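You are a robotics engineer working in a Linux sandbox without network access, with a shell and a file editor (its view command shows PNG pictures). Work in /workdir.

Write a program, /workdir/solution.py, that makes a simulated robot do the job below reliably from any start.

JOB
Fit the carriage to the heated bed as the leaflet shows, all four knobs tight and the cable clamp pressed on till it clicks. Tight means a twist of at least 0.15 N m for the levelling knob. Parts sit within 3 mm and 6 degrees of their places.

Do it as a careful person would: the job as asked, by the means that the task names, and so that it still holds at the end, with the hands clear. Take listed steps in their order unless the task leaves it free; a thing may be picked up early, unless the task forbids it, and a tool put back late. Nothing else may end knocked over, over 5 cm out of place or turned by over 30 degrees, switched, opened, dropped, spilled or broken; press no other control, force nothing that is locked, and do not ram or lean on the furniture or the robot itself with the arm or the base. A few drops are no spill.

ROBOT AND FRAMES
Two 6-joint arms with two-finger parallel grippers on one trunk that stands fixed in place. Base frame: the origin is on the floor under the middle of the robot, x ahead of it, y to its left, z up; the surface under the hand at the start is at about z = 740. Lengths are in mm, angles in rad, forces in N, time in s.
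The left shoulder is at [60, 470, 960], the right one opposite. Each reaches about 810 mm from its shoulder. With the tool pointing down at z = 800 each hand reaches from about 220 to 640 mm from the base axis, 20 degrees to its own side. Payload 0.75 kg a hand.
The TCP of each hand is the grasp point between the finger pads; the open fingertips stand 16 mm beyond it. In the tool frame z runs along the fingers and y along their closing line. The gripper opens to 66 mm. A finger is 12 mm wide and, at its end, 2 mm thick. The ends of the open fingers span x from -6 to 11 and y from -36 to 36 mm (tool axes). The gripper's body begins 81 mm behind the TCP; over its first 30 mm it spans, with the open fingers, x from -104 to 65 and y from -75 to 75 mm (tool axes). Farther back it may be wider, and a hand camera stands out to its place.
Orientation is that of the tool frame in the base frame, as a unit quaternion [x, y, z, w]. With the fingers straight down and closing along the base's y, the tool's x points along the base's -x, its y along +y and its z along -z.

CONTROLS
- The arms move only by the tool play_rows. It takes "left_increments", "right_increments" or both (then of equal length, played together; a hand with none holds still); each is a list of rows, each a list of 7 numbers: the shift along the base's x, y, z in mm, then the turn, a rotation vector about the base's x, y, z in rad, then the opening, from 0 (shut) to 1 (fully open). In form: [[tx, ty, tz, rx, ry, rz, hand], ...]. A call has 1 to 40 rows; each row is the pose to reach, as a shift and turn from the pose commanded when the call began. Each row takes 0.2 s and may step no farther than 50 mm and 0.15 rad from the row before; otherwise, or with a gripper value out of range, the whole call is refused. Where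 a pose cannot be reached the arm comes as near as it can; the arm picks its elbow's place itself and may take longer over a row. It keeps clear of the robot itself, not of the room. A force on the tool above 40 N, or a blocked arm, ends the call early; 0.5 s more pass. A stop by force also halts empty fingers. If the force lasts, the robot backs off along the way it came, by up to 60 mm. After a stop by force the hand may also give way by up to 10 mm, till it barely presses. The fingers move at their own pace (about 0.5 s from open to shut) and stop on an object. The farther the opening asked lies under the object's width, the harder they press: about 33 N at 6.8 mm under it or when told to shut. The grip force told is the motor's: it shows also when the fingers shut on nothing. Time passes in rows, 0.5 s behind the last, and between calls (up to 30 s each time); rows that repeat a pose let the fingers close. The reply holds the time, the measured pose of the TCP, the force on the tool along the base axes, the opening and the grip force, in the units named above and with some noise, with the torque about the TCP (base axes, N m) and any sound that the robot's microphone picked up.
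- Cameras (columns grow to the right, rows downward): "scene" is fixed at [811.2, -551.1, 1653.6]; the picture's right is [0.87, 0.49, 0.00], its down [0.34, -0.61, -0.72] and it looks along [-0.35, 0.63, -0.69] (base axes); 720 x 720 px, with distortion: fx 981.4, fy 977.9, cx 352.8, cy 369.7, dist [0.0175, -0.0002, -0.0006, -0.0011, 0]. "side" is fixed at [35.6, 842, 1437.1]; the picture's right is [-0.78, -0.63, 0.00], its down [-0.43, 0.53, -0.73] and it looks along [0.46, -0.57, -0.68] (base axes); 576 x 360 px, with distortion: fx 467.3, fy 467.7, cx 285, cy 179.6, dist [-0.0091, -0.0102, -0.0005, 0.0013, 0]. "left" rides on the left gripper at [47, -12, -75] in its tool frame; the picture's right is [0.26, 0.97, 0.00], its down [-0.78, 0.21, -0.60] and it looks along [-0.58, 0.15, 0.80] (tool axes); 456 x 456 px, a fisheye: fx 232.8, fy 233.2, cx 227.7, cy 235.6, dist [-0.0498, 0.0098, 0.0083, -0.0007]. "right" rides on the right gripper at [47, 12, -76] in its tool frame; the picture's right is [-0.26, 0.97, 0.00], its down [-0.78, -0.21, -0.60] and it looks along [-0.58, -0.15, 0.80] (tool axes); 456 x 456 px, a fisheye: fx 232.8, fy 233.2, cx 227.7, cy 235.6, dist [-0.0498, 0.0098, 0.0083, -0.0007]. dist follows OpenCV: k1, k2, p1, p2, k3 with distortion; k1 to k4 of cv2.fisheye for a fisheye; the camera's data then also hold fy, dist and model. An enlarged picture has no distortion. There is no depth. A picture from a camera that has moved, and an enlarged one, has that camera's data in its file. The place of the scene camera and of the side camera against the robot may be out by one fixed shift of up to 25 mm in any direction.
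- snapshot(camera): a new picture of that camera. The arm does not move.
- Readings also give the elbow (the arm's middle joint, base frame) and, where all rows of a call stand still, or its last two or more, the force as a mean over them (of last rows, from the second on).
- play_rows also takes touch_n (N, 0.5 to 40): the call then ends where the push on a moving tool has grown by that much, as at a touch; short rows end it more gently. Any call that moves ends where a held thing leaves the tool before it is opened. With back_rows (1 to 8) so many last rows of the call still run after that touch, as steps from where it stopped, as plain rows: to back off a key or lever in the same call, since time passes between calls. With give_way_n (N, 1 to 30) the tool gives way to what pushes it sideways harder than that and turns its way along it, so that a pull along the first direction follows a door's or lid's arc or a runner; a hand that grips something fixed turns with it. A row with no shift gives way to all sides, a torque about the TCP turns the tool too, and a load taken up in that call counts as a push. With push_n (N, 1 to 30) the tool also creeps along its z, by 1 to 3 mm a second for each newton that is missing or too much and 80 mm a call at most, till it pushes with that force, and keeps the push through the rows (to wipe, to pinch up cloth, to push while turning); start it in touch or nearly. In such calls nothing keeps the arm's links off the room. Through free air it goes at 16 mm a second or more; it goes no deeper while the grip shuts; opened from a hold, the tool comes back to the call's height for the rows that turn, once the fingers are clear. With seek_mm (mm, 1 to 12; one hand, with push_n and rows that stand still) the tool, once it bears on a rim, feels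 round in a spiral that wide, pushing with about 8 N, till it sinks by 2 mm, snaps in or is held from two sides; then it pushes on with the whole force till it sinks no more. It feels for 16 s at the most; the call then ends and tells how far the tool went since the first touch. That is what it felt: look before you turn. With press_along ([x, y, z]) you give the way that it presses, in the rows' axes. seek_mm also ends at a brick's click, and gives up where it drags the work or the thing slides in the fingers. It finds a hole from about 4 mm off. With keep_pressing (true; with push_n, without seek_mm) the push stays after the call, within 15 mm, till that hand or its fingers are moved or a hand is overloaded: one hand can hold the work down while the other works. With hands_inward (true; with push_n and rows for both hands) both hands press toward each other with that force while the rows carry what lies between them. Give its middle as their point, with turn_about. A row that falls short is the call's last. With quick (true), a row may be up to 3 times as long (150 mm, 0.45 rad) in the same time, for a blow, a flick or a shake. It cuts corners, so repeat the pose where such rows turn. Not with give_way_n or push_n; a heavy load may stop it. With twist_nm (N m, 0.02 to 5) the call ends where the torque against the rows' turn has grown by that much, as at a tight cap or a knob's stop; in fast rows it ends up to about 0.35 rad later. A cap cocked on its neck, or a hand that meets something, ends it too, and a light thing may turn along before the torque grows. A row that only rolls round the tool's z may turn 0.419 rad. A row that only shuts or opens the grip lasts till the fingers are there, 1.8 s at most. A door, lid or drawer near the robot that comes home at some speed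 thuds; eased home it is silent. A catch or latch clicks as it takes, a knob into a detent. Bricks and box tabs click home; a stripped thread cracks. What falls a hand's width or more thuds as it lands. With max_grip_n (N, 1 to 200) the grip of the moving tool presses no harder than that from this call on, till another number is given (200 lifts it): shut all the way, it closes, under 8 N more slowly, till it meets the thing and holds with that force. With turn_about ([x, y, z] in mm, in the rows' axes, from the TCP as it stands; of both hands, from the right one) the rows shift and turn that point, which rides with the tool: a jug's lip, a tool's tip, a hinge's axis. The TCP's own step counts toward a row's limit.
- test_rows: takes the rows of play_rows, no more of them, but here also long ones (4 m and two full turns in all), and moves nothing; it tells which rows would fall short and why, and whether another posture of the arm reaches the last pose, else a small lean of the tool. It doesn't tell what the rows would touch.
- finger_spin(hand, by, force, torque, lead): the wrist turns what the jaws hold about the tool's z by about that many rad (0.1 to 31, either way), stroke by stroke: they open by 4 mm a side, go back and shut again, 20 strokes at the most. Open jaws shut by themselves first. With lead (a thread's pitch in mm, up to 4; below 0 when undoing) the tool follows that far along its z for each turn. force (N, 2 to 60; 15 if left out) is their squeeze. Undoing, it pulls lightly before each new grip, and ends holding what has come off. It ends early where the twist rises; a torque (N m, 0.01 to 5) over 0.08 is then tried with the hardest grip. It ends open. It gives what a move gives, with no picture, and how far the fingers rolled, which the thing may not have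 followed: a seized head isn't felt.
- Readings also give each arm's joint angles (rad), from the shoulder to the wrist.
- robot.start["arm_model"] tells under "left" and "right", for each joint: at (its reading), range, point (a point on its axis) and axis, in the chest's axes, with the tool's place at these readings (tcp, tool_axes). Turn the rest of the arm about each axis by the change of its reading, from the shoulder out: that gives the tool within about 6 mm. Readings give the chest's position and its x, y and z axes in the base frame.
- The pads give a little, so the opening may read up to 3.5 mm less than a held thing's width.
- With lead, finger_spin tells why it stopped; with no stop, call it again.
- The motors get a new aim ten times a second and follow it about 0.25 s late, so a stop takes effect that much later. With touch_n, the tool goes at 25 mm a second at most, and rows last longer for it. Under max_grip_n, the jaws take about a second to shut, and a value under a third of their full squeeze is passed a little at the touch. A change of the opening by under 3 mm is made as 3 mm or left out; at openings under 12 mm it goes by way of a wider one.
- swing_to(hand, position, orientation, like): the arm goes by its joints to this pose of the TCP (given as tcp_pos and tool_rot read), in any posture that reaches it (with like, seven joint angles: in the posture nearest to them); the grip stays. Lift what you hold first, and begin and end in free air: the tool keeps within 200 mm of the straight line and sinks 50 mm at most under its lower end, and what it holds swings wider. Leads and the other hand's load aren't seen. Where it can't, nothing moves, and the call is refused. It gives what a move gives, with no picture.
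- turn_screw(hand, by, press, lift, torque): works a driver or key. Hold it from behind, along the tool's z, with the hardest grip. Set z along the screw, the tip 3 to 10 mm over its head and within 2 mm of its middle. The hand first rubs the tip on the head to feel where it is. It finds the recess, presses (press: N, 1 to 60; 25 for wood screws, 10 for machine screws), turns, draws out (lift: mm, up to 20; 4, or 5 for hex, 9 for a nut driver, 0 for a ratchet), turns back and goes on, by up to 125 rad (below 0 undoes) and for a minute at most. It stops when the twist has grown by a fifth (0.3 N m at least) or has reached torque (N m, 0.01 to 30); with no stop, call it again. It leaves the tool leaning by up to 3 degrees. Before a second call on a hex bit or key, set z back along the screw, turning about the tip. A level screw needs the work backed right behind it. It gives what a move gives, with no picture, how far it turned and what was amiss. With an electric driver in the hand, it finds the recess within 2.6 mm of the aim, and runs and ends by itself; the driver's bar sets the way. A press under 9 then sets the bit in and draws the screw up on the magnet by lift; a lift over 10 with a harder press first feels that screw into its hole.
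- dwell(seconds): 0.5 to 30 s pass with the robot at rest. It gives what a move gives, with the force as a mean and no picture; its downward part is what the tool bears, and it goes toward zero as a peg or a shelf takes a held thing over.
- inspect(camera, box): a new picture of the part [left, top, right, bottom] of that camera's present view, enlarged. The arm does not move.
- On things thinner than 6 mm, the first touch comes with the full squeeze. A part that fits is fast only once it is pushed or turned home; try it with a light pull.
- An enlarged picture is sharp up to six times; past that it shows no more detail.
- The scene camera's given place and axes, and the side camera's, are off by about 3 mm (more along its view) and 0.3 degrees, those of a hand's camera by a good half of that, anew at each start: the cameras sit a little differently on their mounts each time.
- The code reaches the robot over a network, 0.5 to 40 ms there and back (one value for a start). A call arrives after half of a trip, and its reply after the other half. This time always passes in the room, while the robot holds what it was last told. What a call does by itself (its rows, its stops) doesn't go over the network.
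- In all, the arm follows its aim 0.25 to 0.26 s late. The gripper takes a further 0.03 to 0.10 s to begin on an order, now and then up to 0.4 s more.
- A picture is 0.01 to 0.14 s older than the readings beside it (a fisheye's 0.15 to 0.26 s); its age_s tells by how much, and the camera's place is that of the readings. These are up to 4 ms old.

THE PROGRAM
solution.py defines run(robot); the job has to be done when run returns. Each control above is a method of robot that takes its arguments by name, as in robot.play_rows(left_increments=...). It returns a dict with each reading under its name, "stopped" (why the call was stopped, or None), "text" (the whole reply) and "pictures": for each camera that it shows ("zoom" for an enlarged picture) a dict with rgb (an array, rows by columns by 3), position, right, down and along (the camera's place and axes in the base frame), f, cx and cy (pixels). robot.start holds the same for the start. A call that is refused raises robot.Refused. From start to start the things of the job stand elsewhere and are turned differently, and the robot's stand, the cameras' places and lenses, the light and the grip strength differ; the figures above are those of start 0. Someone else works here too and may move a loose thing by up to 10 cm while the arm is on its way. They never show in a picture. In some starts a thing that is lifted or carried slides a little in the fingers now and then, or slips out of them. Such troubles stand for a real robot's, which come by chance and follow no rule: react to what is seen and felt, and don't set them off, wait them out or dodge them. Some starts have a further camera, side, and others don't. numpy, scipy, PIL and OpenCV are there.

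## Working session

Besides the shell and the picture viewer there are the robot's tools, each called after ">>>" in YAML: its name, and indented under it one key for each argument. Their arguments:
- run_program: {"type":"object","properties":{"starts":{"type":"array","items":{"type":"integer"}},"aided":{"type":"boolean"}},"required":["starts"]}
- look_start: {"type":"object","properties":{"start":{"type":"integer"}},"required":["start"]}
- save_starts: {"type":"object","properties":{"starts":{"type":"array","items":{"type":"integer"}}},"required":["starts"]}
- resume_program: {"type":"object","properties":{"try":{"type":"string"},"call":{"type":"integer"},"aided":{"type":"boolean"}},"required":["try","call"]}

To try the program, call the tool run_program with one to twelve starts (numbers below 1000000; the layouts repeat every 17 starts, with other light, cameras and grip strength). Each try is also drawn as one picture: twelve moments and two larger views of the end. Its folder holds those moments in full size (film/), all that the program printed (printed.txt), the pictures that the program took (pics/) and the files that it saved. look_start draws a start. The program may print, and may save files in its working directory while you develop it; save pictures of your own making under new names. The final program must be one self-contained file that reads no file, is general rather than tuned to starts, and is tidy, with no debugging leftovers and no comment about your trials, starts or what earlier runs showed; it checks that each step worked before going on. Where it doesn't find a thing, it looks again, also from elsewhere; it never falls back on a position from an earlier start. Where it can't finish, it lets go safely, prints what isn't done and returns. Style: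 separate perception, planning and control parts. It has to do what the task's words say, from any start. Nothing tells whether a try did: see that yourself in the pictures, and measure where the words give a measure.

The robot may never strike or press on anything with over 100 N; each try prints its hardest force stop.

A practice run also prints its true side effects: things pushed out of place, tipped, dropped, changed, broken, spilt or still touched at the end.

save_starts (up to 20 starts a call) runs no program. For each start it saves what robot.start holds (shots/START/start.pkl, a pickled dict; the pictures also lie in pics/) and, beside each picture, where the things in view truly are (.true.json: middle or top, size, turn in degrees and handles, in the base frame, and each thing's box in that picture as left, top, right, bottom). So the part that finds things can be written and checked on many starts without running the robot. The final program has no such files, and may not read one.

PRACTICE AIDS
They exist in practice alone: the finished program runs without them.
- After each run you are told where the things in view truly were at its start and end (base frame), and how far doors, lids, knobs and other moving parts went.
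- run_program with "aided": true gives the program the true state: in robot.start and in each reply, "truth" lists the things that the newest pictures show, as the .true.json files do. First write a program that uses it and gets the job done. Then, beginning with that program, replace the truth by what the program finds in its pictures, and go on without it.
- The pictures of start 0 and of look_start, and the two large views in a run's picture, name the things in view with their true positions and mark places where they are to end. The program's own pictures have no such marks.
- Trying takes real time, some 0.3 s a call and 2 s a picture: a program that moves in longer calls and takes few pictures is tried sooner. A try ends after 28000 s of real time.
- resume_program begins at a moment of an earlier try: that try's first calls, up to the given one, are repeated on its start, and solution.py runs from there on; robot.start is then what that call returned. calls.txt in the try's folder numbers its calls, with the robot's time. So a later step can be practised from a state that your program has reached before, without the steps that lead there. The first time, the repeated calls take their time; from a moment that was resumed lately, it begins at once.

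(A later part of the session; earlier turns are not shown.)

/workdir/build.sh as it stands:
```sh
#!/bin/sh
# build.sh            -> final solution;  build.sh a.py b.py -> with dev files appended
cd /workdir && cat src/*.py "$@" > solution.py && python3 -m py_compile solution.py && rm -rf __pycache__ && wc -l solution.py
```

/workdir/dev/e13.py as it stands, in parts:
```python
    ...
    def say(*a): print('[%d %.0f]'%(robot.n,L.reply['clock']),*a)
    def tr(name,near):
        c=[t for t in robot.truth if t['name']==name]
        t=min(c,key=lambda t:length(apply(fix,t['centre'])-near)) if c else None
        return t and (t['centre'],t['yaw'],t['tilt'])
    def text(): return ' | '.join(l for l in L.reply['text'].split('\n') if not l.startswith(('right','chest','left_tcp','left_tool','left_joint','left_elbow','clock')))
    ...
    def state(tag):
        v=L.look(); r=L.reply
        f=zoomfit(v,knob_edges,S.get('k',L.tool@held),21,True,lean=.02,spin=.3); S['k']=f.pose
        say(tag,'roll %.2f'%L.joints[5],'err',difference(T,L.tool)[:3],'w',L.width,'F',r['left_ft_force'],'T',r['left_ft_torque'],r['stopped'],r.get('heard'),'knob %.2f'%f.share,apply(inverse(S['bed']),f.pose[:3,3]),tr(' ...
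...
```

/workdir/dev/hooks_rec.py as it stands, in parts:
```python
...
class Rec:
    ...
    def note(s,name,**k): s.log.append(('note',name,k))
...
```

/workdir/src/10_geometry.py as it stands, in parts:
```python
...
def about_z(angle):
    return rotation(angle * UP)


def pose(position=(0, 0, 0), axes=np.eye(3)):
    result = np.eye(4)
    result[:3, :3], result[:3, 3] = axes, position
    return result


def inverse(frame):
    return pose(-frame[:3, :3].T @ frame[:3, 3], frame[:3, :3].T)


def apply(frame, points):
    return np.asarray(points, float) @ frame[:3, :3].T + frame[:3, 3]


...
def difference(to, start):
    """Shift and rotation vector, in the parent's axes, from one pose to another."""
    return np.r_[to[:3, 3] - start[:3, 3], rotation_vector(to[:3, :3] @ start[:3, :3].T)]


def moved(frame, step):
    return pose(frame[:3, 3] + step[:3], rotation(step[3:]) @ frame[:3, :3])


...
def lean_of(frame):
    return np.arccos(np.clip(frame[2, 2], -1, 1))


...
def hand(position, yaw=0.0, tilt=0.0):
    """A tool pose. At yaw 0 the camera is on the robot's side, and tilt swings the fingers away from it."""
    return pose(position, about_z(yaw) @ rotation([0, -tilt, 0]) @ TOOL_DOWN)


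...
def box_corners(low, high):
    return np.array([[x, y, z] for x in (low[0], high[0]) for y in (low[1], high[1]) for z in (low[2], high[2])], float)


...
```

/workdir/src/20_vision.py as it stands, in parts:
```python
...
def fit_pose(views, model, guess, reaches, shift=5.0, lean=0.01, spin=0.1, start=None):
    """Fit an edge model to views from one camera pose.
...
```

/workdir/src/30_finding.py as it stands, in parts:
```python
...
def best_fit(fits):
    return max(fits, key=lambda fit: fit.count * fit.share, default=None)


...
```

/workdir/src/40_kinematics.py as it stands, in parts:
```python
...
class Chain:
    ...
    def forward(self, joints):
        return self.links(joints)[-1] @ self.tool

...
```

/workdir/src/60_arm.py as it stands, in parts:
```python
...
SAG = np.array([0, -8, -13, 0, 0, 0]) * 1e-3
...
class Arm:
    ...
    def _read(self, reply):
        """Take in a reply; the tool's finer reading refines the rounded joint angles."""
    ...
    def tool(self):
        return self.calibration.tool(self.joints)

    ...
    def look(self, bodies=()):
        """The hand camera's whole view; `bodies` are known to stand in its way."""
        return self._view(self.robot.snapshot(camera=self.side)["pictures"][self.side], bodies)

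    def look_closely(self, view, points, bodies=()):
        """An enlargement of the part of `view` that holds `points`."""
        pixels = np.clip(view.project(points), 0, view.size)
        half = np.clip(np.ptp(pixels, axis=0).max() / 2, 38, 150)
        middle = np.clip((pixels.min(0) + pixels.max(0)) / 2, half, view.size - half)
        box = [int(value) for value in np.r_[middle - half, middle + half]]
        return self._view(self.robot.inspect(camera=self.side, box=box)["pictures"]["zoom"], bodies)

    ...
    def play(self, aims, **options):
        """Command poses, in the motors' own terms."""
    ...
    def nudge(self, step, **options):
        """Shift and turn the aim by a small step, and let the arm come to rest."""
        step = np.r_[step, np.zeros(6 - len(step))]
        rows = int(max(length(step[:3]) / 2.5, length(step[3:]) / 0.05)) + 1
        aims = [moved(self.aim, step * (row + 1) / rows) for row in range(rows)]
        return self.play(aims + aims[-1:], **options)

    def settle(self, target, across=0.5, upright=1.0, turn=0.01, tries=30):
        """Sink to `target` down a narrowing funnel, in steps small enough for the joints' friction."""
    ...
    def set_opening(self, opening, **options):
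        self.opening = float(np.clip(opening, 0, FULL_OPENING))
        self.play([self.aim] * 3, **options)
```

```bash
cd /workdir && cat dev/e10.py dev/e13.py
```

```text
def experiment(robot):
    L=Arm(robot,'left'); R=Arm(robot,'right'); T0=list(robot.truth); S={}
    R.move(hand([260,-400,1020]))
    S['bed']=calibrate(robot,L); fix=S['bed']@inverse([truth_pose(t) for t in T0 if t['name']=='heated bed'][0])
    D=[1,1,1,57.3,57.3,57.3]
    def say(*a): print('[%d %.0f]'%(robot.n,L.reply['clock']),*a)
    def tr(name,near):
        c=[t for t in robot.truth if t['name']==name]
        t=min(c,key=lambda t:length(apply(fix,t['centre'])-near)) if c else None
        return t and (t['centre'],t['yaw'],t['tilt'])
    def text(): return ' | '.join(l for l in L.reply['text'].split('\n') if not l.startswith(('right','chest','left_tcp','left_tool','left_joint','left_elbow','clock')))
    def zoomfit(v,model,P,size,held=False,**k):
        views=[L.look_closely(v,apply(P,box_corners([-size,-size,0],[size,size,18])))]+([v] if size>30 else [])
        if held and size<30: views[0].shadows=[]
        f=fit_pose(views,model,P,[5,3,2,1,.6],**k); robot.note('fit',P=f.pose,tag=model.__name__,views=[(x.pose,x.shadows) for x in ([v,views[0]])]); return f
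    def pick(name,model,size,width,tip,yaw_rel=None,margin=14,grip=200):
        L.move(hand([400,150,930]) if name!='bed carriage' else hand([400,450,930])); L.look()
        c=[fix@P for P in things(robot,name) if name=='bed carriage' or length(P[:2,3]-(inverse(fix)@S['bed'])[:2,3])>115]
        P=min(c,key=lambda P:length(P[:2,3]-[60,470]))
        others=[apply(fix,t['centre']) for t in robot.truth if 5<length(apply(fix,t['centre'])[:2]-P[:2,3])<80]
        yaw=yaw_of(P)+yaw_rel if yaw_rel is not None else max(np.arange(-1.5,1.5,.2),key=lambda y:min([99]+[length(o[:2]-P[:2,3]-s*28*about_z(y)[:2,1]) for o in others for s in(1,-1)])-abs(y))
        for tilt in (0,.1,.2,.3,.4,.5):
            if yaw_rel is None and tilt: yaw=np.arctan2(P[1,3]-470,P[0,3]-60)
            G=lambda P:hand(P[:3,3]+[0,0,tip]+(16*np.cos(tilt)+6*np.sin(tilt))*UP-about_z(yaw)[:,0]*9*np.sin(tilt),yaw,tilt)
            if L.posture(shifted(G(P),about_z(yaw)[:,0]*4)) is not None: break
        L.opening=width+margin; L.move(shifted(G(P),[0,0,50])); v=L.look()
        P=min([fix@X for X in things(robot,name)],key=lambda X:length(X[:3,3]-P[:3,3]))
        if length(P[:2,3]-L.tool[:2,3])>20: return pick(name,model,size,width,tip,yaw_rel,margin,grip)
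        f=zoomfit(v,model,P,size,lean=.003,spin=.1); say('pick',name,'tilt',tilt,'%.2f %d'%(f.share,f.count),difference(f.pose,P)*D); P=f.pose
        if yaw_rel is not None: yaw=yaw_of(P)+yaw_rel
        L.move(shifted(G(P),[0,0,28]),60); n=robot.n; ok=L.settle(G(P),.8,1,.015)
        say(' at',ok,robot.n-n,difference(L.tool,G(P))*D); held=inverse(L.tool)@P; held[1,3]=0
        L.set_opening(0,max_grip_n=grip); say(' width',L.width,L.reply['left_grasp_force'],difference(L.tool,G(P))*D)
        f=zoomfit(L.look(),model,L.tool@held,size,True,lean=.03,spin=.1); say(' in hand','%.2f %d'%(f.share,f.count),difference(inverse(L.tool)@f.pose,held)*D,held[:3,3]); held=inverse(L.tool)@f.pose
        L.move(shifted(L.tool,[0,0,55]),80); say(' lifted',L.width)
        return held
    def place(name,model,size,held,site,tipz,yaw,round_=True):
        def goal(h):
            g=S['bed']@pose([site[0],site[1],h]); 
            if round_:
                for d in(0,.3,-.3,.6,-.6):
                    T=g@inverse(held); tz=T[:3,1]; g2=g@pose(axes=about_z(yaw+d-np.arctan2(-tz[0],tz[1])))
                    if L.posture(g2@inverse(held)) is not None: return g2
            return g
        hover=tipz+3
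        L.move(shifted(goal(hover)@inverse(held),[0,0,max(25,55-hover)]),120); L.move(shifted(goal(hover)@inverse(held),[0,0,14]),60)
        for it in range(5):
            body=[apply(L.tool@held,np.vstack([ring(size,0),ring(size,18)]))] if size<30 else []
            v=L.look(body); b=fit_bed([v],S['bed'],2,.01); v.shadows=v.shadows[:2]
            f=zoomfit(v,model,L.tool@held,size,True,lean=.02,spin=.05); h2=inverse(L.tool)@f.pose
            say(' bed %.2f %d'%(b.share,b.count),difference(b.pose,S['bed'])*D,'part %.2f %d'%(f.share,f.count),difference(h2,held)*D); held=h2; S['bed']=b.pose
            e=difference(goal(hover),f.pose); say('  err',e*D,L.width)
            if length(e[:2])<.7 and abs(e[2])<2.5 and it: break
            n=robot.n; ok=L.settle(goal(hover)@inverse(held)@pose(),.5,1.,.015 if round_ else .006); say('  settle',ok,robot.n-n)
        return goal(tipz)@inverse(held),held
    def descend(T,held,depth):
        best=None
        for i in range(70):
            e=difference(T@held,L.tool@held); lag=L.tool[2,3]-L.aim[2,3]; best=lag if best is None or e[2]<0 else best
            print('    d %.1f lat'%e[2],e[:2],e[3:]*57.3,'lag %.1f'%(lag-best),L.reply['left_ft_force'],text() if 'sound' in L.reply['text'] else '')
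            if e[2]>depth or lag-best>9: return e[2]
            off=length(e[:2]); lat=.5*e[:2]*(off>(.25 if e[2]<3 else .6))
            L.nudge(np.r_[lat,-((.8 if off<.5 or e[2]>1 else 0) if e[2]<4 else 2.4),0,0,.5*e[5]*(e[2]<3)])
    def release(width):
        L.set_opening(width+14); L.move(shifted(L.tool,[0,0,60]),80); v=L.look(); return v
    def seek(T,F=8):
        L.play([L.aim]*2,push_n=F,press_along=[0,0,-1],seek_mm=3); L.forget_aim(); say('seek',difference(T,L.tool)*D,text())
    bedyaw=yaw_of(S['bed'])
    held=pick('cable clamp',clamp_edges,21,36,4,np.pi/2)
    T,held=place('cable clamp',clamp_edges,21,held,CLAMP_SITE,PIN_TIP,0,False); d=descend(T,held,12)
    zoomfit(L.look(),clamp_edges,L.tool@held,21,True,lean=.1); say(tr('cable clamp',T[:3,3]))
    for F in(8,16,25):
        L.play([L.aim]*8,push_n=F,press_along=[0,0,-1]); L.forget_aim(); say('push',F,difference(T,L.tool)*D,text())
        zoomfit(L.look(),clamp_edges,L.tool@held,21,True,lean=.1); say(tr('cable clamp',T[:3,3]))
        if 'click' in text(): break
    v=release(36); say(tr('cable clamp',T[:3,3])); zoomfit(v,clamp_edges,S['bed']@pose(CLAMP_SITE),21)
    for stud in STUDS:
        held=pick('silicone spacer',spacer_edges,10,16,4,grip=10)
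        T,held=place('silicone spacer',spacer_edges,10,held,stud,STUD_TIP,np.arctan2(stud[1],stud[0])+bedyaw); d=descend(T,held,35)
        if d is None or d<6: seek(T)
        v=release(16); say(tr('silicone spacer',T[:3,3])); zoomfit(v,spacer_edges,S['bed']@pose(stud+[0,0,3]),10)
    held=pick('bed carriage',carriage_edges,50,10,10,np.pi/2,10)
    T,held=place('bed carriage',carriage_edges,50,held,[0,0],STUD_TIP,0,False); d=descend(T,held,20)
    if d is None or d<6: seek(T)
    v=release(6); say(tr('bed carriage',T[:3,3])); zoomfit(v,carriage_edges,S['bed']@pose([0,0,21]),50)
    for stud in STUDS[:2]:
        held=pick('levelling knob',knob_edges,21,37,4)
        T,held=place('levelling knob',knob_edges,21,held,stud,STUD_TIP,np.arctan2(stud[1],stud[0])+bedyaw); descend(T,held,14)
        for i in range(4):
            say('before spin',L.joints); r=robot.finger_spin(hand='left',by=31,force=15,torque=.25,lead=.8); L._read(r); L.forget_aim(); say('spin',difference(T,L.tool)*D,text()); L.opening=L.width
            L.look(); say(tr('levelling knob',T[:3,3]),tr('heated bed',T[:3,3]))
            if 'twist' in r['text'] or 'tight' in r['text']: break
        v=release(37); zoomfit(v,knob_edges,S['bed']@pose(stud+[0,0,25]),21)
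    L.move(hand([400,300,1000]))
def experiment(robot):
    L=Arm(robot,'left'); R=Arm(robot,'right'); T0=list(robot.truth); S={}
    R.move(hand([260,-400,1020]))
    S['bed']=calibrate(robot,L); fix=S['bed']@inverse([truth_pose(t) for t in T0 if t['name']=='heated bed'][0])
    D=[1,1,1,57.3,57.3,57.3]
    def say(*a): print('[%d %.0f]'%(robot.n,L.reply['clock']),*a)
    def tr(name,near):
        c=[t for t in robot.truth if t['name']==name]
        t=min(c,key=lambda t:length(apply(fix,t['centre'])-near)) if c else None
        return t and (t['centre'],t['yaw'],t['tilt'])
    def text(): return ' | '.join(l for l in L.reply['text'].split('\n') if not l.startswith(('right','chest','left_tcp','left_tool','left_joint','left_elbow','clock')))
    def zoomfit(v,model,P,size,held=False,**k):
        views=[L.look_closely(v,apply(P,box_corners([-size,-size,0],[size,size,18])))]+([v] if size>30 else [])
        if held and size<30: views[0].shadows=[]
        f=fit_pose(views,model,P,[5,3,2,1,.6],**k); robot.note('fit',P=f.pose,tag=model.__name__,views=[(x.pose,x.shadows) for x in ([v,views[0]])]); return f
    def pick(name,model,size,width,tip,yaw_rel=None,margin=14,grip=200):
        L.move(hand([400,150,930]) if name!='bed carriage' else hand([400,450,930])); L.look()
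        c=[fix@P for P in things(robot,name) if name=='bed carriage' or length(P[:2,3]-(inverse(fix)@S['bed'])[:2,3])>115]
        P=min(c,key=lambda P:length(P[:2,3]-[60,470]))
        others=[apply(fix,t['centre']) for t in robot.truth if 5<length(apply(fix,t['centre'])[:2]-P[:2,3])<80]
        yaw=yaw_of(P)+yaw_rel if yaw_rel is not None else max(np.arange(-1.5,1.5,.2),key=lambda y:min([99]+[length(o[:2]-P[:2,3]-s*28*about_z(y)[:2,1]) for o in others for s in(1,-1)])-abs(y))
        for tilt in (0,.1,.2,.3,.4,.5):
            if yaw_rel is None and tilt: yaw=np.arctan2(P[1,3]-470,P[0,3]-60)
            G=lambda P:hand(P[:3,3]+[0,0,tip]+(16*np.cos(tilt)+6*np.sin(tilt))*UP-about_z(yaw)[:,0]*9*np.sin(tilt),yaw,tilt)
            if L.posture(shifted(G(P),about_z(yaw)[:,0]*4)) is not None: break
        L.opening=width+margin; L.move(shifted(G(P),[0,0,50])); v=L.look()
        P=min([fix@X for X in things(robot,name)],key=lambda X:length(X[:3,3]-P[:3,3]))
        if length(P[:2,3]-L.tool[:2,3])>20: return pick(name,model,size,width,tip,yaw_rel,margin,grip)
        f=zoomfit(v,model,P,size,lean=.003,spin=.1); say('pick',name,'tilt',tilt,'%.2f %d'%(f.share,f.count),difference(f.pose,P)*D); P=f.pose
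        if yaw_rel is not None: yaw=yaw_of(P)+yaw_rel
        L.move(shifted(G(P),[0,0,28]),60); n=robot.n; ok=L.settle(G(P),.8,1,.015)
        say(' at',ok,robot.n-n,difference(L.tool,G(P))*D); held=inverse(L.tool)@P; held[1,3]=0
        L.set_opening(0,max_grip_n=grip); say(' width',L.width,L.reply['left_grasp_force'],difference(L.tool,G(P))*D)
        f=zoomfit(L.look(),model,L.tool@held,size,True,lean=.03,spin=.1); say(' in hand','%.2f %d'%(f.share,f.count),difference(inverse(L.tool)@f.pose,held)*D,held[:3,3]); held=inverse(L.tool)@f.pose
        L.move(shifted(L.tool,[0,0,55]),80); say(' lifted',L.width)
        return held
    def place(name,model,size,held,site,tipz,yaw,round_=True):
        def goal(h):
            g=S['bed']@pose([site[0],site[1],h]); 
            if round_:
                for d in(0,.3,-.3,.6,-.6):
                    T=g@inverse(held); tz=T[:3,1]; g2=g@pose(axes=about_z(yaw+d-np.arctan2(-tz[0],tz[1])))
                    if L.posture(g2@inverse(held)) is not None: return g2
            return g
        hover=tipz+3
        L.move(shifted(goal(hover)@inverse(held),[0,0,max(25,55-hover)]),120); L.move(shifted(goal(hover)@inverse(held),[0,0,14]),60)
        for it in range(5):
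            body=[apply(L.tool@held,np.vstack([ring(size,0),ring(size,18)]))] if size<30 else []
            v=L.look(body); b=fit_bed([v],S['bed'],2,.01); v.shadows=v.shadows[:2]
            f=zoomfit(v,model,L.tool@held,size,True,lean=.02,spin=.05); h2=inverse(L.tool)@f.pose
            say(' bed %.2f %d'%(b.share,b.count),difference(b.pose,S['bed'])*D,'part %.2f %d'%(f.share,f.count),difference(h2,held)*D); held=h2; S['bed']=b.pose
            e=difference(goal(hover),f.pose); say('  err',e*D,L.width)
            if length(e[:2])<.7 and abs(e[2])<2.5 and it: break
            n=robot.n; ok=L.settle(goal(hover)@inverse(held)@pose(),.5,1.,.015 if round_ else .006); say('  settle',ok,robot.n-n)
        return goal(tipz)@inverse(held),held
    def descend(T,held,depth):
        best=None
        for i in range(70):
            e=difference(T@held,L.tool@held); lag=L.tool[2,3]-L.aim[2,3]; best=lag if best is None or e[2]<0 else best
            print('    d %.1f lat'%e[2],e[:2],e[3:]*57.3,'lag %.1f'%(lag-best),L.reply['left_ft_force'],text() if 'sound' in L.reply['text'] else '')
            if e[2]>depth or lag-best>9: return e[2]
            off=length(e[:2]); lat=.5*e[:2]*(off>(.25 if e[2]<3 else .6))
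            L.nudge(np.r_[lat,-((.8 if off<.5 or e[2]>1 else 0) if e[2]<4 else 2.4),0,0,.5*e[5]*(e[2]<3)])
    def release(width):
        L.set_opening(width+14); L.move(shifted(L.tool,[0,0,60]),80); v=L.look(); return v
    def seek(T,F=8):
        L.play([L.aim]*2,push_n=F,press_along=[0,0,-1],seek_mm=3); L.forget_aim(); say('seek',difference(T,L.tool)*D,text())
    bedyaw=yaw_of(S['bed'])
    held=pick('cable clamp',clamp_edges,21,36,4,np.pi/2)
    T,held=place('cable clamp',clamp_edges,21,held,CLAMP_SITE,PIN_TIP,0,False); d=descend(T,held,12)
    zoomfit(L.look(),clamp_edges,L.tool@held,21,True,lean=.1); say(tr('cable clamp',T[:3,3]))
    for F in(8,16,25):
        L.play([L.aim]*8,push_n=F,press_along=[0,0,-1]); L.forget_aim(); say('push',F,difference(T,L.tool)*D,text())
        zoomfit(L.look(),clamp_edges,L.tool@held,21,True,lean=.1); say(tr('cable clamp',T[:3,3]))
        if 'click' in text(): break
    v=release(36); say(tr('cable clamp',T[:3,3])); zoomfit(v,clamp_edges,S['bed']@pose(CLAMP_SITE),21)
    for stud in STUDS:
        held=pick('silicone spacer',spacer_edges,10,16,4,grip=10)
        T,held=place('silicone spacer',spacer_edges,10,held,stud,STUD_TIP,np.arctan2(stud[1],stud[0])+bedyaw); d=descend(T,held,35)
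        if d is None or d<6: seek(T)
        v=release(16); say(tr('silicone spacer',T[:3,3])); zoomfit(v,spacer_edges,S['bed']@pose(stud+[0,0,3]),10)
    held=pick('bed carriage',carriage_edges,50,10,10,np.pi/2,10)
    T,held=place('bed carriage',carriage_edges,50,held,[0,0],STUD_TIP,0,False); d=descend(T,held,20)
    if d is None or d<6: seek(T)
    v=release(6); say(tr('bed carriage',T[:3,3])); zoomfit(v,carriage_edges,S['bed']@pose([0,0,21]),50)
    for stud in STUDS[:2]:
        held=pick('levelling knob',knob_edges,21,37,4)
        T,held=place('levelling knob',knob_edges,21,held,stud,STUD_TIP,np.arctan2(stud[1],stud[0])+bedyaw); descend(T,held,14)
        break
    def state(tag):
        v=L.look(); r=L.reply
        f=zoomfit(v,knob_edges,S.get('k',L.tool@held),21,True,lean=.02,spin=.3); S['k']=f.pose
        say(tag,'roll %.2f'%L.joints[5],'err',difference(T,L.tool)[:3],'w',L.width,'F',r['left_ft_force'],'T',r['left_ft_torque'],r['stopped'],r.get('heard'),'knob %.2f'%f.share,apply(inverse(S['bed']),f.pose[:3,3]),tr('levelling knob',T[:3,3]),tr('heated bed',T[:3,3]))
    def roll(to,per=.4,lead=0,**k):
        by=L.joints[5]-to; n=int(abs(by)/per)+1; z=L.aim[:3,2]
        rows=[[*map(float,np.r_[z*lead*by/6.283,z*by]*(i+1)/n),L.opening/66] for i in range(n)]
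        r=robot.play_rows(left_increments=rows,**k); L._read(r); L.aim=moved(L.aim,np.array(rows[-1][:6]))
        if r['stopped']: L.aim=L.chain.forward(L.joints); say(text())
    state('on')
    L.nudge([0,0,7]); state('eased')
    try: roll(-2.9,twist_nm=.15,lead=.8); per=.4
    except robot.Refused as e: say('refused',e); per=.14; roll(-2.9,per,twist_nm=.15,lead=.8)
    state('turned')
    for i in range(9):
        L.set_opening(48); state(' open'); roll(2.7,per); say('  back',difference(T,L.tool)[:3]); L.set_opening(0); say('  shut',difference(T,L.tool)[:3],L.width)
        roll(-2.8,per,twist_nm=.15,lead=.8); stopped=L.reply['stopped']; state('turned')
        if stopped: break
    for i in range(6):
        roll(L.joints[5]-.06,per); state('more')
REPLAY=('015_start50',799)
```

```bash
cd /workdir && cat dev/load.py dev/t21.py dev/t24.py dev/t27.py dev/hooks_vis.py; ls runs; nproc; ls shots; cat shots/0/pics/*scene.true.json 2>/dev/null | head -60 || ls shots/0
```

```text
import glob,pickle,sys,os
sys.path.insert(0,'/workdir/dev')
for f in sorted(glob.glob('/workdir/src/*.py'))+['/workdir/dev/hooks_vis.py']: exec(compile(open(f).read(),f,'exec'))
from plot import *
np.set_printoptions(precision=2,suppress=True,linewidth=200)
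from load import *
import sys
S=shots(sys.argv[1]); print(' '.join('%d%s'%(i,s[0][:2]) for i,s in enumerate(S)))
ims=[]
M={'clamp_edges':clamp_edges,'spacer_edges':spacer_edges,'knob_edges':knob_edges,'carriage_edges':carriage_edges}
for i in map(int,sys.argv[2:]):
    t,P,V,r=S[i]; o=overlay(V[1],M[t],P,s=480/V[1].size[0]); cv2.putText(o,str(i),(5,20),0,.7,(255,255,255)); ims.append(o)
grid(ims,4,'../v/a.png')
from load import *
import sys
run=sys.argv[1]; S=shots(run); L=load_log(run)
bed=[r['bed'] for n,k,r in L if n=='note' and k=='cal'][0]; ims=[]
def dots(im,v,P,s,c=(0,255,0)):
    for u in np.clip(v.project(P),-999,3000): cv2.circle(im,tuple(map(int,((u+.5)*s-.5)*16)),12,c,-1,cv2.LINE_AA,4)
def carriage_bodies(C):
    B=[box_corners([-45,-45,0],[45,45,5])]+carriage_blocks()
    B+=[apply(pose(axes=about_z(a)),box_corners([-114,-12,0],[114,12,5])) for a in(np.pi/4,-np.pi/4)]
    return [apply(C,b) for b in B]
want=list(map(int,sys.argv[2:]))
for i,(t,P,V,r) in enumerate(S):
    if length(P[:2,3]-bed[:2,3])>115: continue
    v,z=V
    B={'carriage_edges':carriage_bodies(P),'knob_edges':carriage_bodies(bed@pose([0,0,21]))+[apply(P,np.vstack([ring(20,0),ring(20,15)]))]}.get(t,[apply(P,np.vstack([ring(9,0),ring(9,19)]))])
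    sh=[shadow(apply(inverse(v.pose),b)) for b in B]; v.shadows=v.shadows+sh; z.shadows=v.shadows
    f=fit_bed([v],bed,4,.01); f=fit_bed([v],f.pose,2,.01); g=fit_bed([v,z],f.pose,1,.01); bed=f.pose
    if i not in want: continue
    print(i,t,'%.2f %d'%(f.share,f.count),np.sqrt(np.diag(f.spread))*[1,1,1,57,57,57],'%.2f %d'%(g.share,g.count),difference(g.pose,f.pose)*[1,1,1,57,57,57])
    s=480/z.size[0]; im=overlay(z,bed_edges,bed,s)
    for st in STUDS: dots(im,z,apply(bed,np.vstack([ring(2.5,3,24),ring(2.5,20,24),ring(1.5,36,12)])+st),s,(0,255,255))
    ims+=[im,overlay(v,bed_edges,bed,480/456)]
grid(ims,4,'../v/a.png')
from load import *
import sys
L=[x for x in load_log(sys.argv[1]) if x[0]!='note']; ims=[]
for i in map(int,sys.argv[2:]):
    p=list(L[i][2]['pictures'].values())[0]; im=cv2.resize(p['rgb'][...,::-1],(480,480),interpolation=cv2.INTER_CUBIC); im=(255*(im/255)**.8).astype(np.uint8); cv2.putText(im,str(i),(5,20),0,.7,(255,255,255),2); ims.append(im)
grid(ims,4,'../v/a.png')
def overlay(view, model, P, s=1.3, reach=0.8):
    placed=inverse(view.pose)@P
    im=cv2.resize(np.clip(255*(view.rgb[...,::-1]/255)**.8,0,255).astype(np.uint8),None,fx=s,fy=s,interpolation=cv2.INTER_CUBIC)
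    m=match_edges(view,model(inverse(placed)[:3,3]),placed,reach)
    if m is not None:
        e,_=edge_errors(m,placed)
        for u,ok in zip(view.pixels(apply(placed,m.points)),m.found&(abs(e)<3.5)): cv2.circle(im,tuple(map(int,((u+.5)*s-.5)*16)),16,(0,255,0) if ok else (255,0,255),-1,cv2.LINE_AA,4)
    return im

def load_log(d):
    L=pickle.load(open(glob.glob('/workdir/runs/'+d+'*/log.pkl')[0] if not os.path.exists('/workdir/runs/'+d+'/log.pkl') else '/workdir/runs/'+d+'/log.pkl','rb'))
    for n,k,r in L:
        for p in r.get('pictures',{}).values():
            if isinstance(p['rgb'],bytes): p['rgb']=cv2.imdecode(np.frombuffer(p['rgb'],np.uint8),1)
    return L
def truth_pose(t):
    P=pose(t['centre'],about_z(np.radians(t['yaw']))); P[2,3]=t['foot_top_z'][0]
    return P@pose([0,-13,0]) if t['name']=='heated bed' else P
def show(view,s=1.0):
    return cv2.resize(np.clip(255*(view.rgb[...,::-1]/255)**.8,0,255).astype(np.uint8),None,fx=s,fy=s,interpolation=cv2.INTER_CUBIC)
class Replay:
    """feeds logged replies to an Arm"""
    def __init__(s,L): s.start=L[0][2]
def replay_views(L):
    arms={h:Arm(Replay(L),h) for h in('left','right')}
    for n,k,r in L[1:]:
        if n=='note': continue
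        if 'left_tcp_pos' in r:
            for a in arms.values(): a._read(r)
        if n in('snapshot','inspect') and k['camera'] in arms:
            yield arms[k['camera']],list(r['pictures'].values())[0],r
def shots(run):
    L=load_log(run); out=[]; pics=[]
    for n,k,r in L:
        if n in('snapshot','inspect'): pics.append(list(r['pictures'].values())[0])
        if n=='note' and 'views' in r:
            V=[]
            for p,(P,sh) in zip(pics[-len(r['views']):],r['views']):
                v=View(p,P); v.shadows=sh; V.append(v)
            out.append((r.get('tag',k),r.get('P'),V,r))
    return out
002_start8
003_start4
004_start4
005_start14
005_start4
006_start11
006_start4
006_start9
007_start1
007_start10
007_start7
008_start7
009_start16
009_start4
010_start16
011_start16
011_start3
012_start16
013_start16
014_start16
015_start33
015_start50
016_start33
017_start20
017_start21
017_start33
017_start50
018_start50
2
0
1
10
11
12
13
14
15
16
2
3
4
5
6
7
8
9
{"time_s": 0.0, "things": [{"name": "heated bed", "centre": [503.0, 302.0, 758.0], "size": [180.0, 206.0, 36.0], "yaw": -94.0, "tilt": 0, "foot_top_z": [740.0, 776.0], "box": [357, 313, 545, 456]}, {"name": "bed carriage", "centre": [386.0, 532.0, 752.0], "size": [166.0, 166.0, 25.0], "yaw": -99.0, "tilt": 0, "foot_top_z": [740.0, 765.0], "box": [379, 219, 529, 314]}, {"name": "silicone spacer", "centre": [313.0, 166.0, 749.0], "size": [16.0, 16.0, 18.0], "yaw": -112.0, "tilt": 0, "foot_top_z": [740.0, 758.0], "box": [274, 387, 287, 406]}, {"name": "silicone spacer", "centre": [434.0, -3.0, 749.0], "size": [16.0, 16.0, 18.0], "yaw": -124.0, "tilt": 0, "foot_top_z": [740.0, 758.0], "box": [285, 517, 300, 538]}, {"name": "silicone spacer", "centre": [320.0, 82.0, 749.0], "size": [16.0, 16.0, 18.0], "yaw":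 -88.0, "tilt": 0, "foot_top_z": [740.0, 758.0], "box": [242, 432, 256, 452]}, {"name": "silicone spacer", "centre": [449.0, -89.0, 749.0], "size": [16.0, 16.0, 18.0], "yaw": -85.0, "tilt": 0, "foot_top_z": [740.0, 758.0], "box": [253, 579, 269, 601]}, {"name": "cable clamp", "centre": [488.0, -34.0, 747.0], "size": [36.0, 16.0, 14.0], "yaw": -107.0, "tilt": 0, "foot_top_z": [740.0, 754.0], "box": [303, 552, 337, 586]}, {"name": "levelling knob", "centre": [412.0, 145.0, 747.0], "size": [37.0, 37.0, 14.0], "yaw": -99.0, "tilt": 0, "foot_top_z": [740.0, 754.0], "box": [325, 422, 356, 449]}, {"name": "levelling knob", "centre": [445.0, 56.0, 747.0], "size": [37.0, 37.0, 14.0], "yaw": -111.0, "tilt": 0, "foot_top_z": [740.0, 754.0], "box": [311, 480, 344, 510]}, {"name": "levelling knob", "centre": [580.0, 148.0, 747.0], "size": [37.0, 37.0, 14.0], "yaw": -74.0, "tilt": 0, "foot_top_z": [740.0, 754.0], "box": [451, 470, 484, 500]}, {"name": "levelling knob", "centre": [564.0, 17.0, 747.0], "size": [37.0, 37.0, 14.0], "yaw": -63.0, "tilt": 0, "foot_top_z": [740.0, 754.0], "box": [386, 544, 422, 578]}, {"name": "terminal block", "centre": [370.0, -280.0, 750.0], "size": [16.0, 12.0, 21.0], "yaw": -90.0, "tilt": 0, "foot_top_z": [740.0, 761.0], "box": [71, 689, 95, 715]}, {"name": "plug-in relay", "centre": [370.0, -335.0, 751.0], "size": [19.0, 15.0, 23.0], "yaw": -90.0, "tilt": 0, "foot_top_z": [740.0, 763.0], "box": [36, 734, 54, 741]}, {"name": "plug-in relay", "centre": [370.0, -390.0, 751.0], "size": [19.0, 15.0, 23.0], "yaw": -90.0, "tilt": 0, "foot_top_z": [740.0, 763.0]}, {"name": "main board", "centre": [490.0, -370.0, 752.0], "size": [58.0, 92.0, 24.0], "yaw": -90.0, "tilt": 0, "foot_top_z": [740.0, 764.0]}, {"name": "leaflet", "centre": [739.0, 163.0, 873.0], "size":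 [420.0, 193.0, 265.0], "yaw": -93.0, "tilt": 0, "foot_top_z": [740.0, 1005.0], "box": [436, 299, 725, 730]}]}
```

View /workdir/start0/pics/000_scene.png

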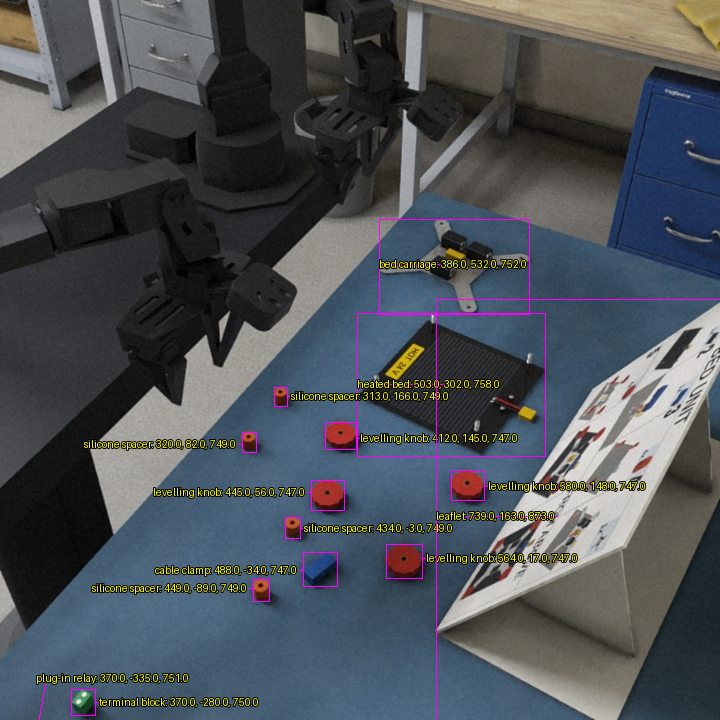

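```bash
cd /workdir && python3 - <<'E'
s=open('dev/e13.py').read()
head=s[:s.index("    def state(tag):")]
tail='''    def state(tag):
        v=L.look(); r=L.reply
        K=S.get('k',L.tool@held); z=L.look_closely(v,apply(K,box_corners([-23,-23,0],[23,23,18])))
        f=best_fit([fit_pose([z],knob_edges,K@pose(axes=about_z(a)),[4,2,1,.6],lean=.01,spin=.1) for a in np.arange(4)*np.pi/24]); S['k']=f.pose
        robot.note('fit',P=f.pose,tag='knob_edges',views=[(x.pose,x.shadows) for x in ([v,z])])
        say(tag,'roll %.2f'%L.joints[5],'w',L.width,'F',r['left_ft_force'],'T',r['left_ft_torque'],r['stopped'],r.get('heard'),'knob %.2f %d'%(f.share,f.count),apply(inverse(S['bed']),f.pose[:3,3]),'lean %.1f'%(57*lean_of(f.pose)),tr('levelling knob',T[:3,3]),tr('heated bed',T[:3,3]))
    def grasp():
        t=L.tool; return hand(S['k'][:3,3]+[0,0,6.5+16],np.arctan2(-t[0,1],t[1,1]))
    def off(): return difference(L.tool,grasp())[:3]
    def roll(to,per=.4,lead=0,**k):
        by=L.joints[5]-to; n=int(abs(by)/per)+1; z=L.aim[:3,2]
        rows=[[*map(float,np.r_[z*lead*by/6.283,z*by]*(i+1)/n),L.opening/66] for i in range(n)]
        r=robot.play_rows(left_increments=rows,**k); L._read(r); L.aim=moved(L.aim,np.array(rows[-1][:6]))
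        if r['stopped']: L.aim=L.chain.forward(L.joints); say(text())
    state('on'); say('lag',L.lag*1000)
    L.set_opening(50); say(' open',off(),L.lag*1000)
    L.nudge([0,0,12]); say(' eased',off(),L.lag*1000)
    def relax():
        a=L.chain.forward(L.joints+SAG); L.play([a,a]); say(' relaxed',off(),L.lag*1000)
    relax(); state('free')
    for i in range(10):
        for to in np.linspace(L.joints[5],2.75,4)[1:]:
            roll(to); say('  back',off(),L.lag*1000)
        n=robot.n; ok=L.settle(grasp(),.7,1.,.02); say('  settled',ok,robot.n-n,off(),L.lag*1000); relax()
        L.set_opening(0); say('  shut',off(),L.width)
        for to in np.linspace(2.75,-2.75,4)[1:]:
            roll(to,.4 if i<5 else .2,twist_nm=.15); stopped=L.reply['stopped']; say('  turn',off(),L.lag*1000,L.width,L.reply['left_ft_torque'])
            if stopped: break
        if stopped: break
        L.set_opening(50); state('turned')
    state('stop')
    for i in range(8):
        roll(L.joints[5]-.05); L.play([L.aim]*3); say(L.lag*1000); state('more')
    L.set_opening(50); L.nudge([0,0,30]); state('end')
REPLAY=('015_start50',799)
'''
open('dev/e14.py','w').write(head+tail)
E
./build.sh dev/hooks_rec.py dev/x_common.py dev/e14.py
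```

```text
1006 solution.py
```

>>> resume_program:
  try: "015_start50"
  call: 799
  aided: true

```text
start 50: the program ran to its end; ended at 1126 s after 239 calls; force stops 0; side effects: none; picture: runs/019_start50/film.png
truly, at the start (base frame, mm): heated bed middle [472.0, 296.0, 758.0], turned -98.0 degrees; bed carriage middle [481.0, 538.0, 752.0], turned -83.0 degrees; silicone spacer middle [314.0, 170.0, 749.0], turned -112.0 degrees; silicone spacer middle [354.0, 66.0, 749.0], turned -120.0 degrees; silicone spacer middle [440.0, -43.0, 749.0], turned -109.0 degrees; silicone spacer middle [300.0, -11.0, 749.0], turned -120.0 degrees; cable clamp middle [478.0, 55.0, 747.0], turned -87.0 degrees; levelling knob middle [421.0, 110.0, 747.0], turned -86.0 degrees; levelling knob middle [410.0, 23.0, 747.0], turned -109.0 degrees; levelling knob middle [541.0, 113.0, 747.0], turned -98.0 degrees; levelling knob middle [604.0, 112.0, 747.0], turned -102.0 degrees; terminal block middle [370.0, -280.0, 750.0], turned -90.0 degrees; plug-in relay middle [370.0, -335.0, 751.0], turned -90.0 degrees; leaflet middle [796.0, 363.0, 873.0], turned -82.0 degrees; plug-in relay middle [370.0, -390.0, 751.0], turned -90.0 degrees
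truly, at the end (base frame, mm): heated bed middle [472.0, 289.0, 758.0], turned -97.0 degrees; bed carriage middle [458.0, 291.0, 772.0], turned -97.0 degrees; silicone spacer middle [531.0, 203.0, 750.0], turned -135.0 degrees; silicone spacer middle [396.0, 372.0, 752.0], turned 60.0 degrees; silicone spacer middle [368.0, 223.0, 750.0], turned 121.0 degrees; silicone spacer middle [539.0, 353.0, 752.0], turned -75.0 degrees; cable clamp middle [547.0, 277.0, 750.0], turned -97.0 degrees; levelling knob middle [521.0, 211.0, 775.0], turned 32.0 degrees; levelling knob middle [410.0, 23.0, 747.0], turned -109.0 degrees; levelling knob middle [541.0, 113.0, 747.0], turned -98.0 degrees; levelling knob middle [604.0, 112.0, 747.0], turned -102.0 degrees; plug-in relay middle [370.0, -390.0, 751.0], turned -90.0 degrees; leaflet middle [796.0, 363.0, 873.0], turned -82.0 degrees; plug-in relay middle [370.0, -335.0, 751.0], turned -90.0 degrees; main board middle [490.0, -370.0, 752.0], turned -90.0 degrees; controller casing middle [490.0, -530.0, 769.0], turned -90.0 degrees
calls 1038 real 196 s files True
```

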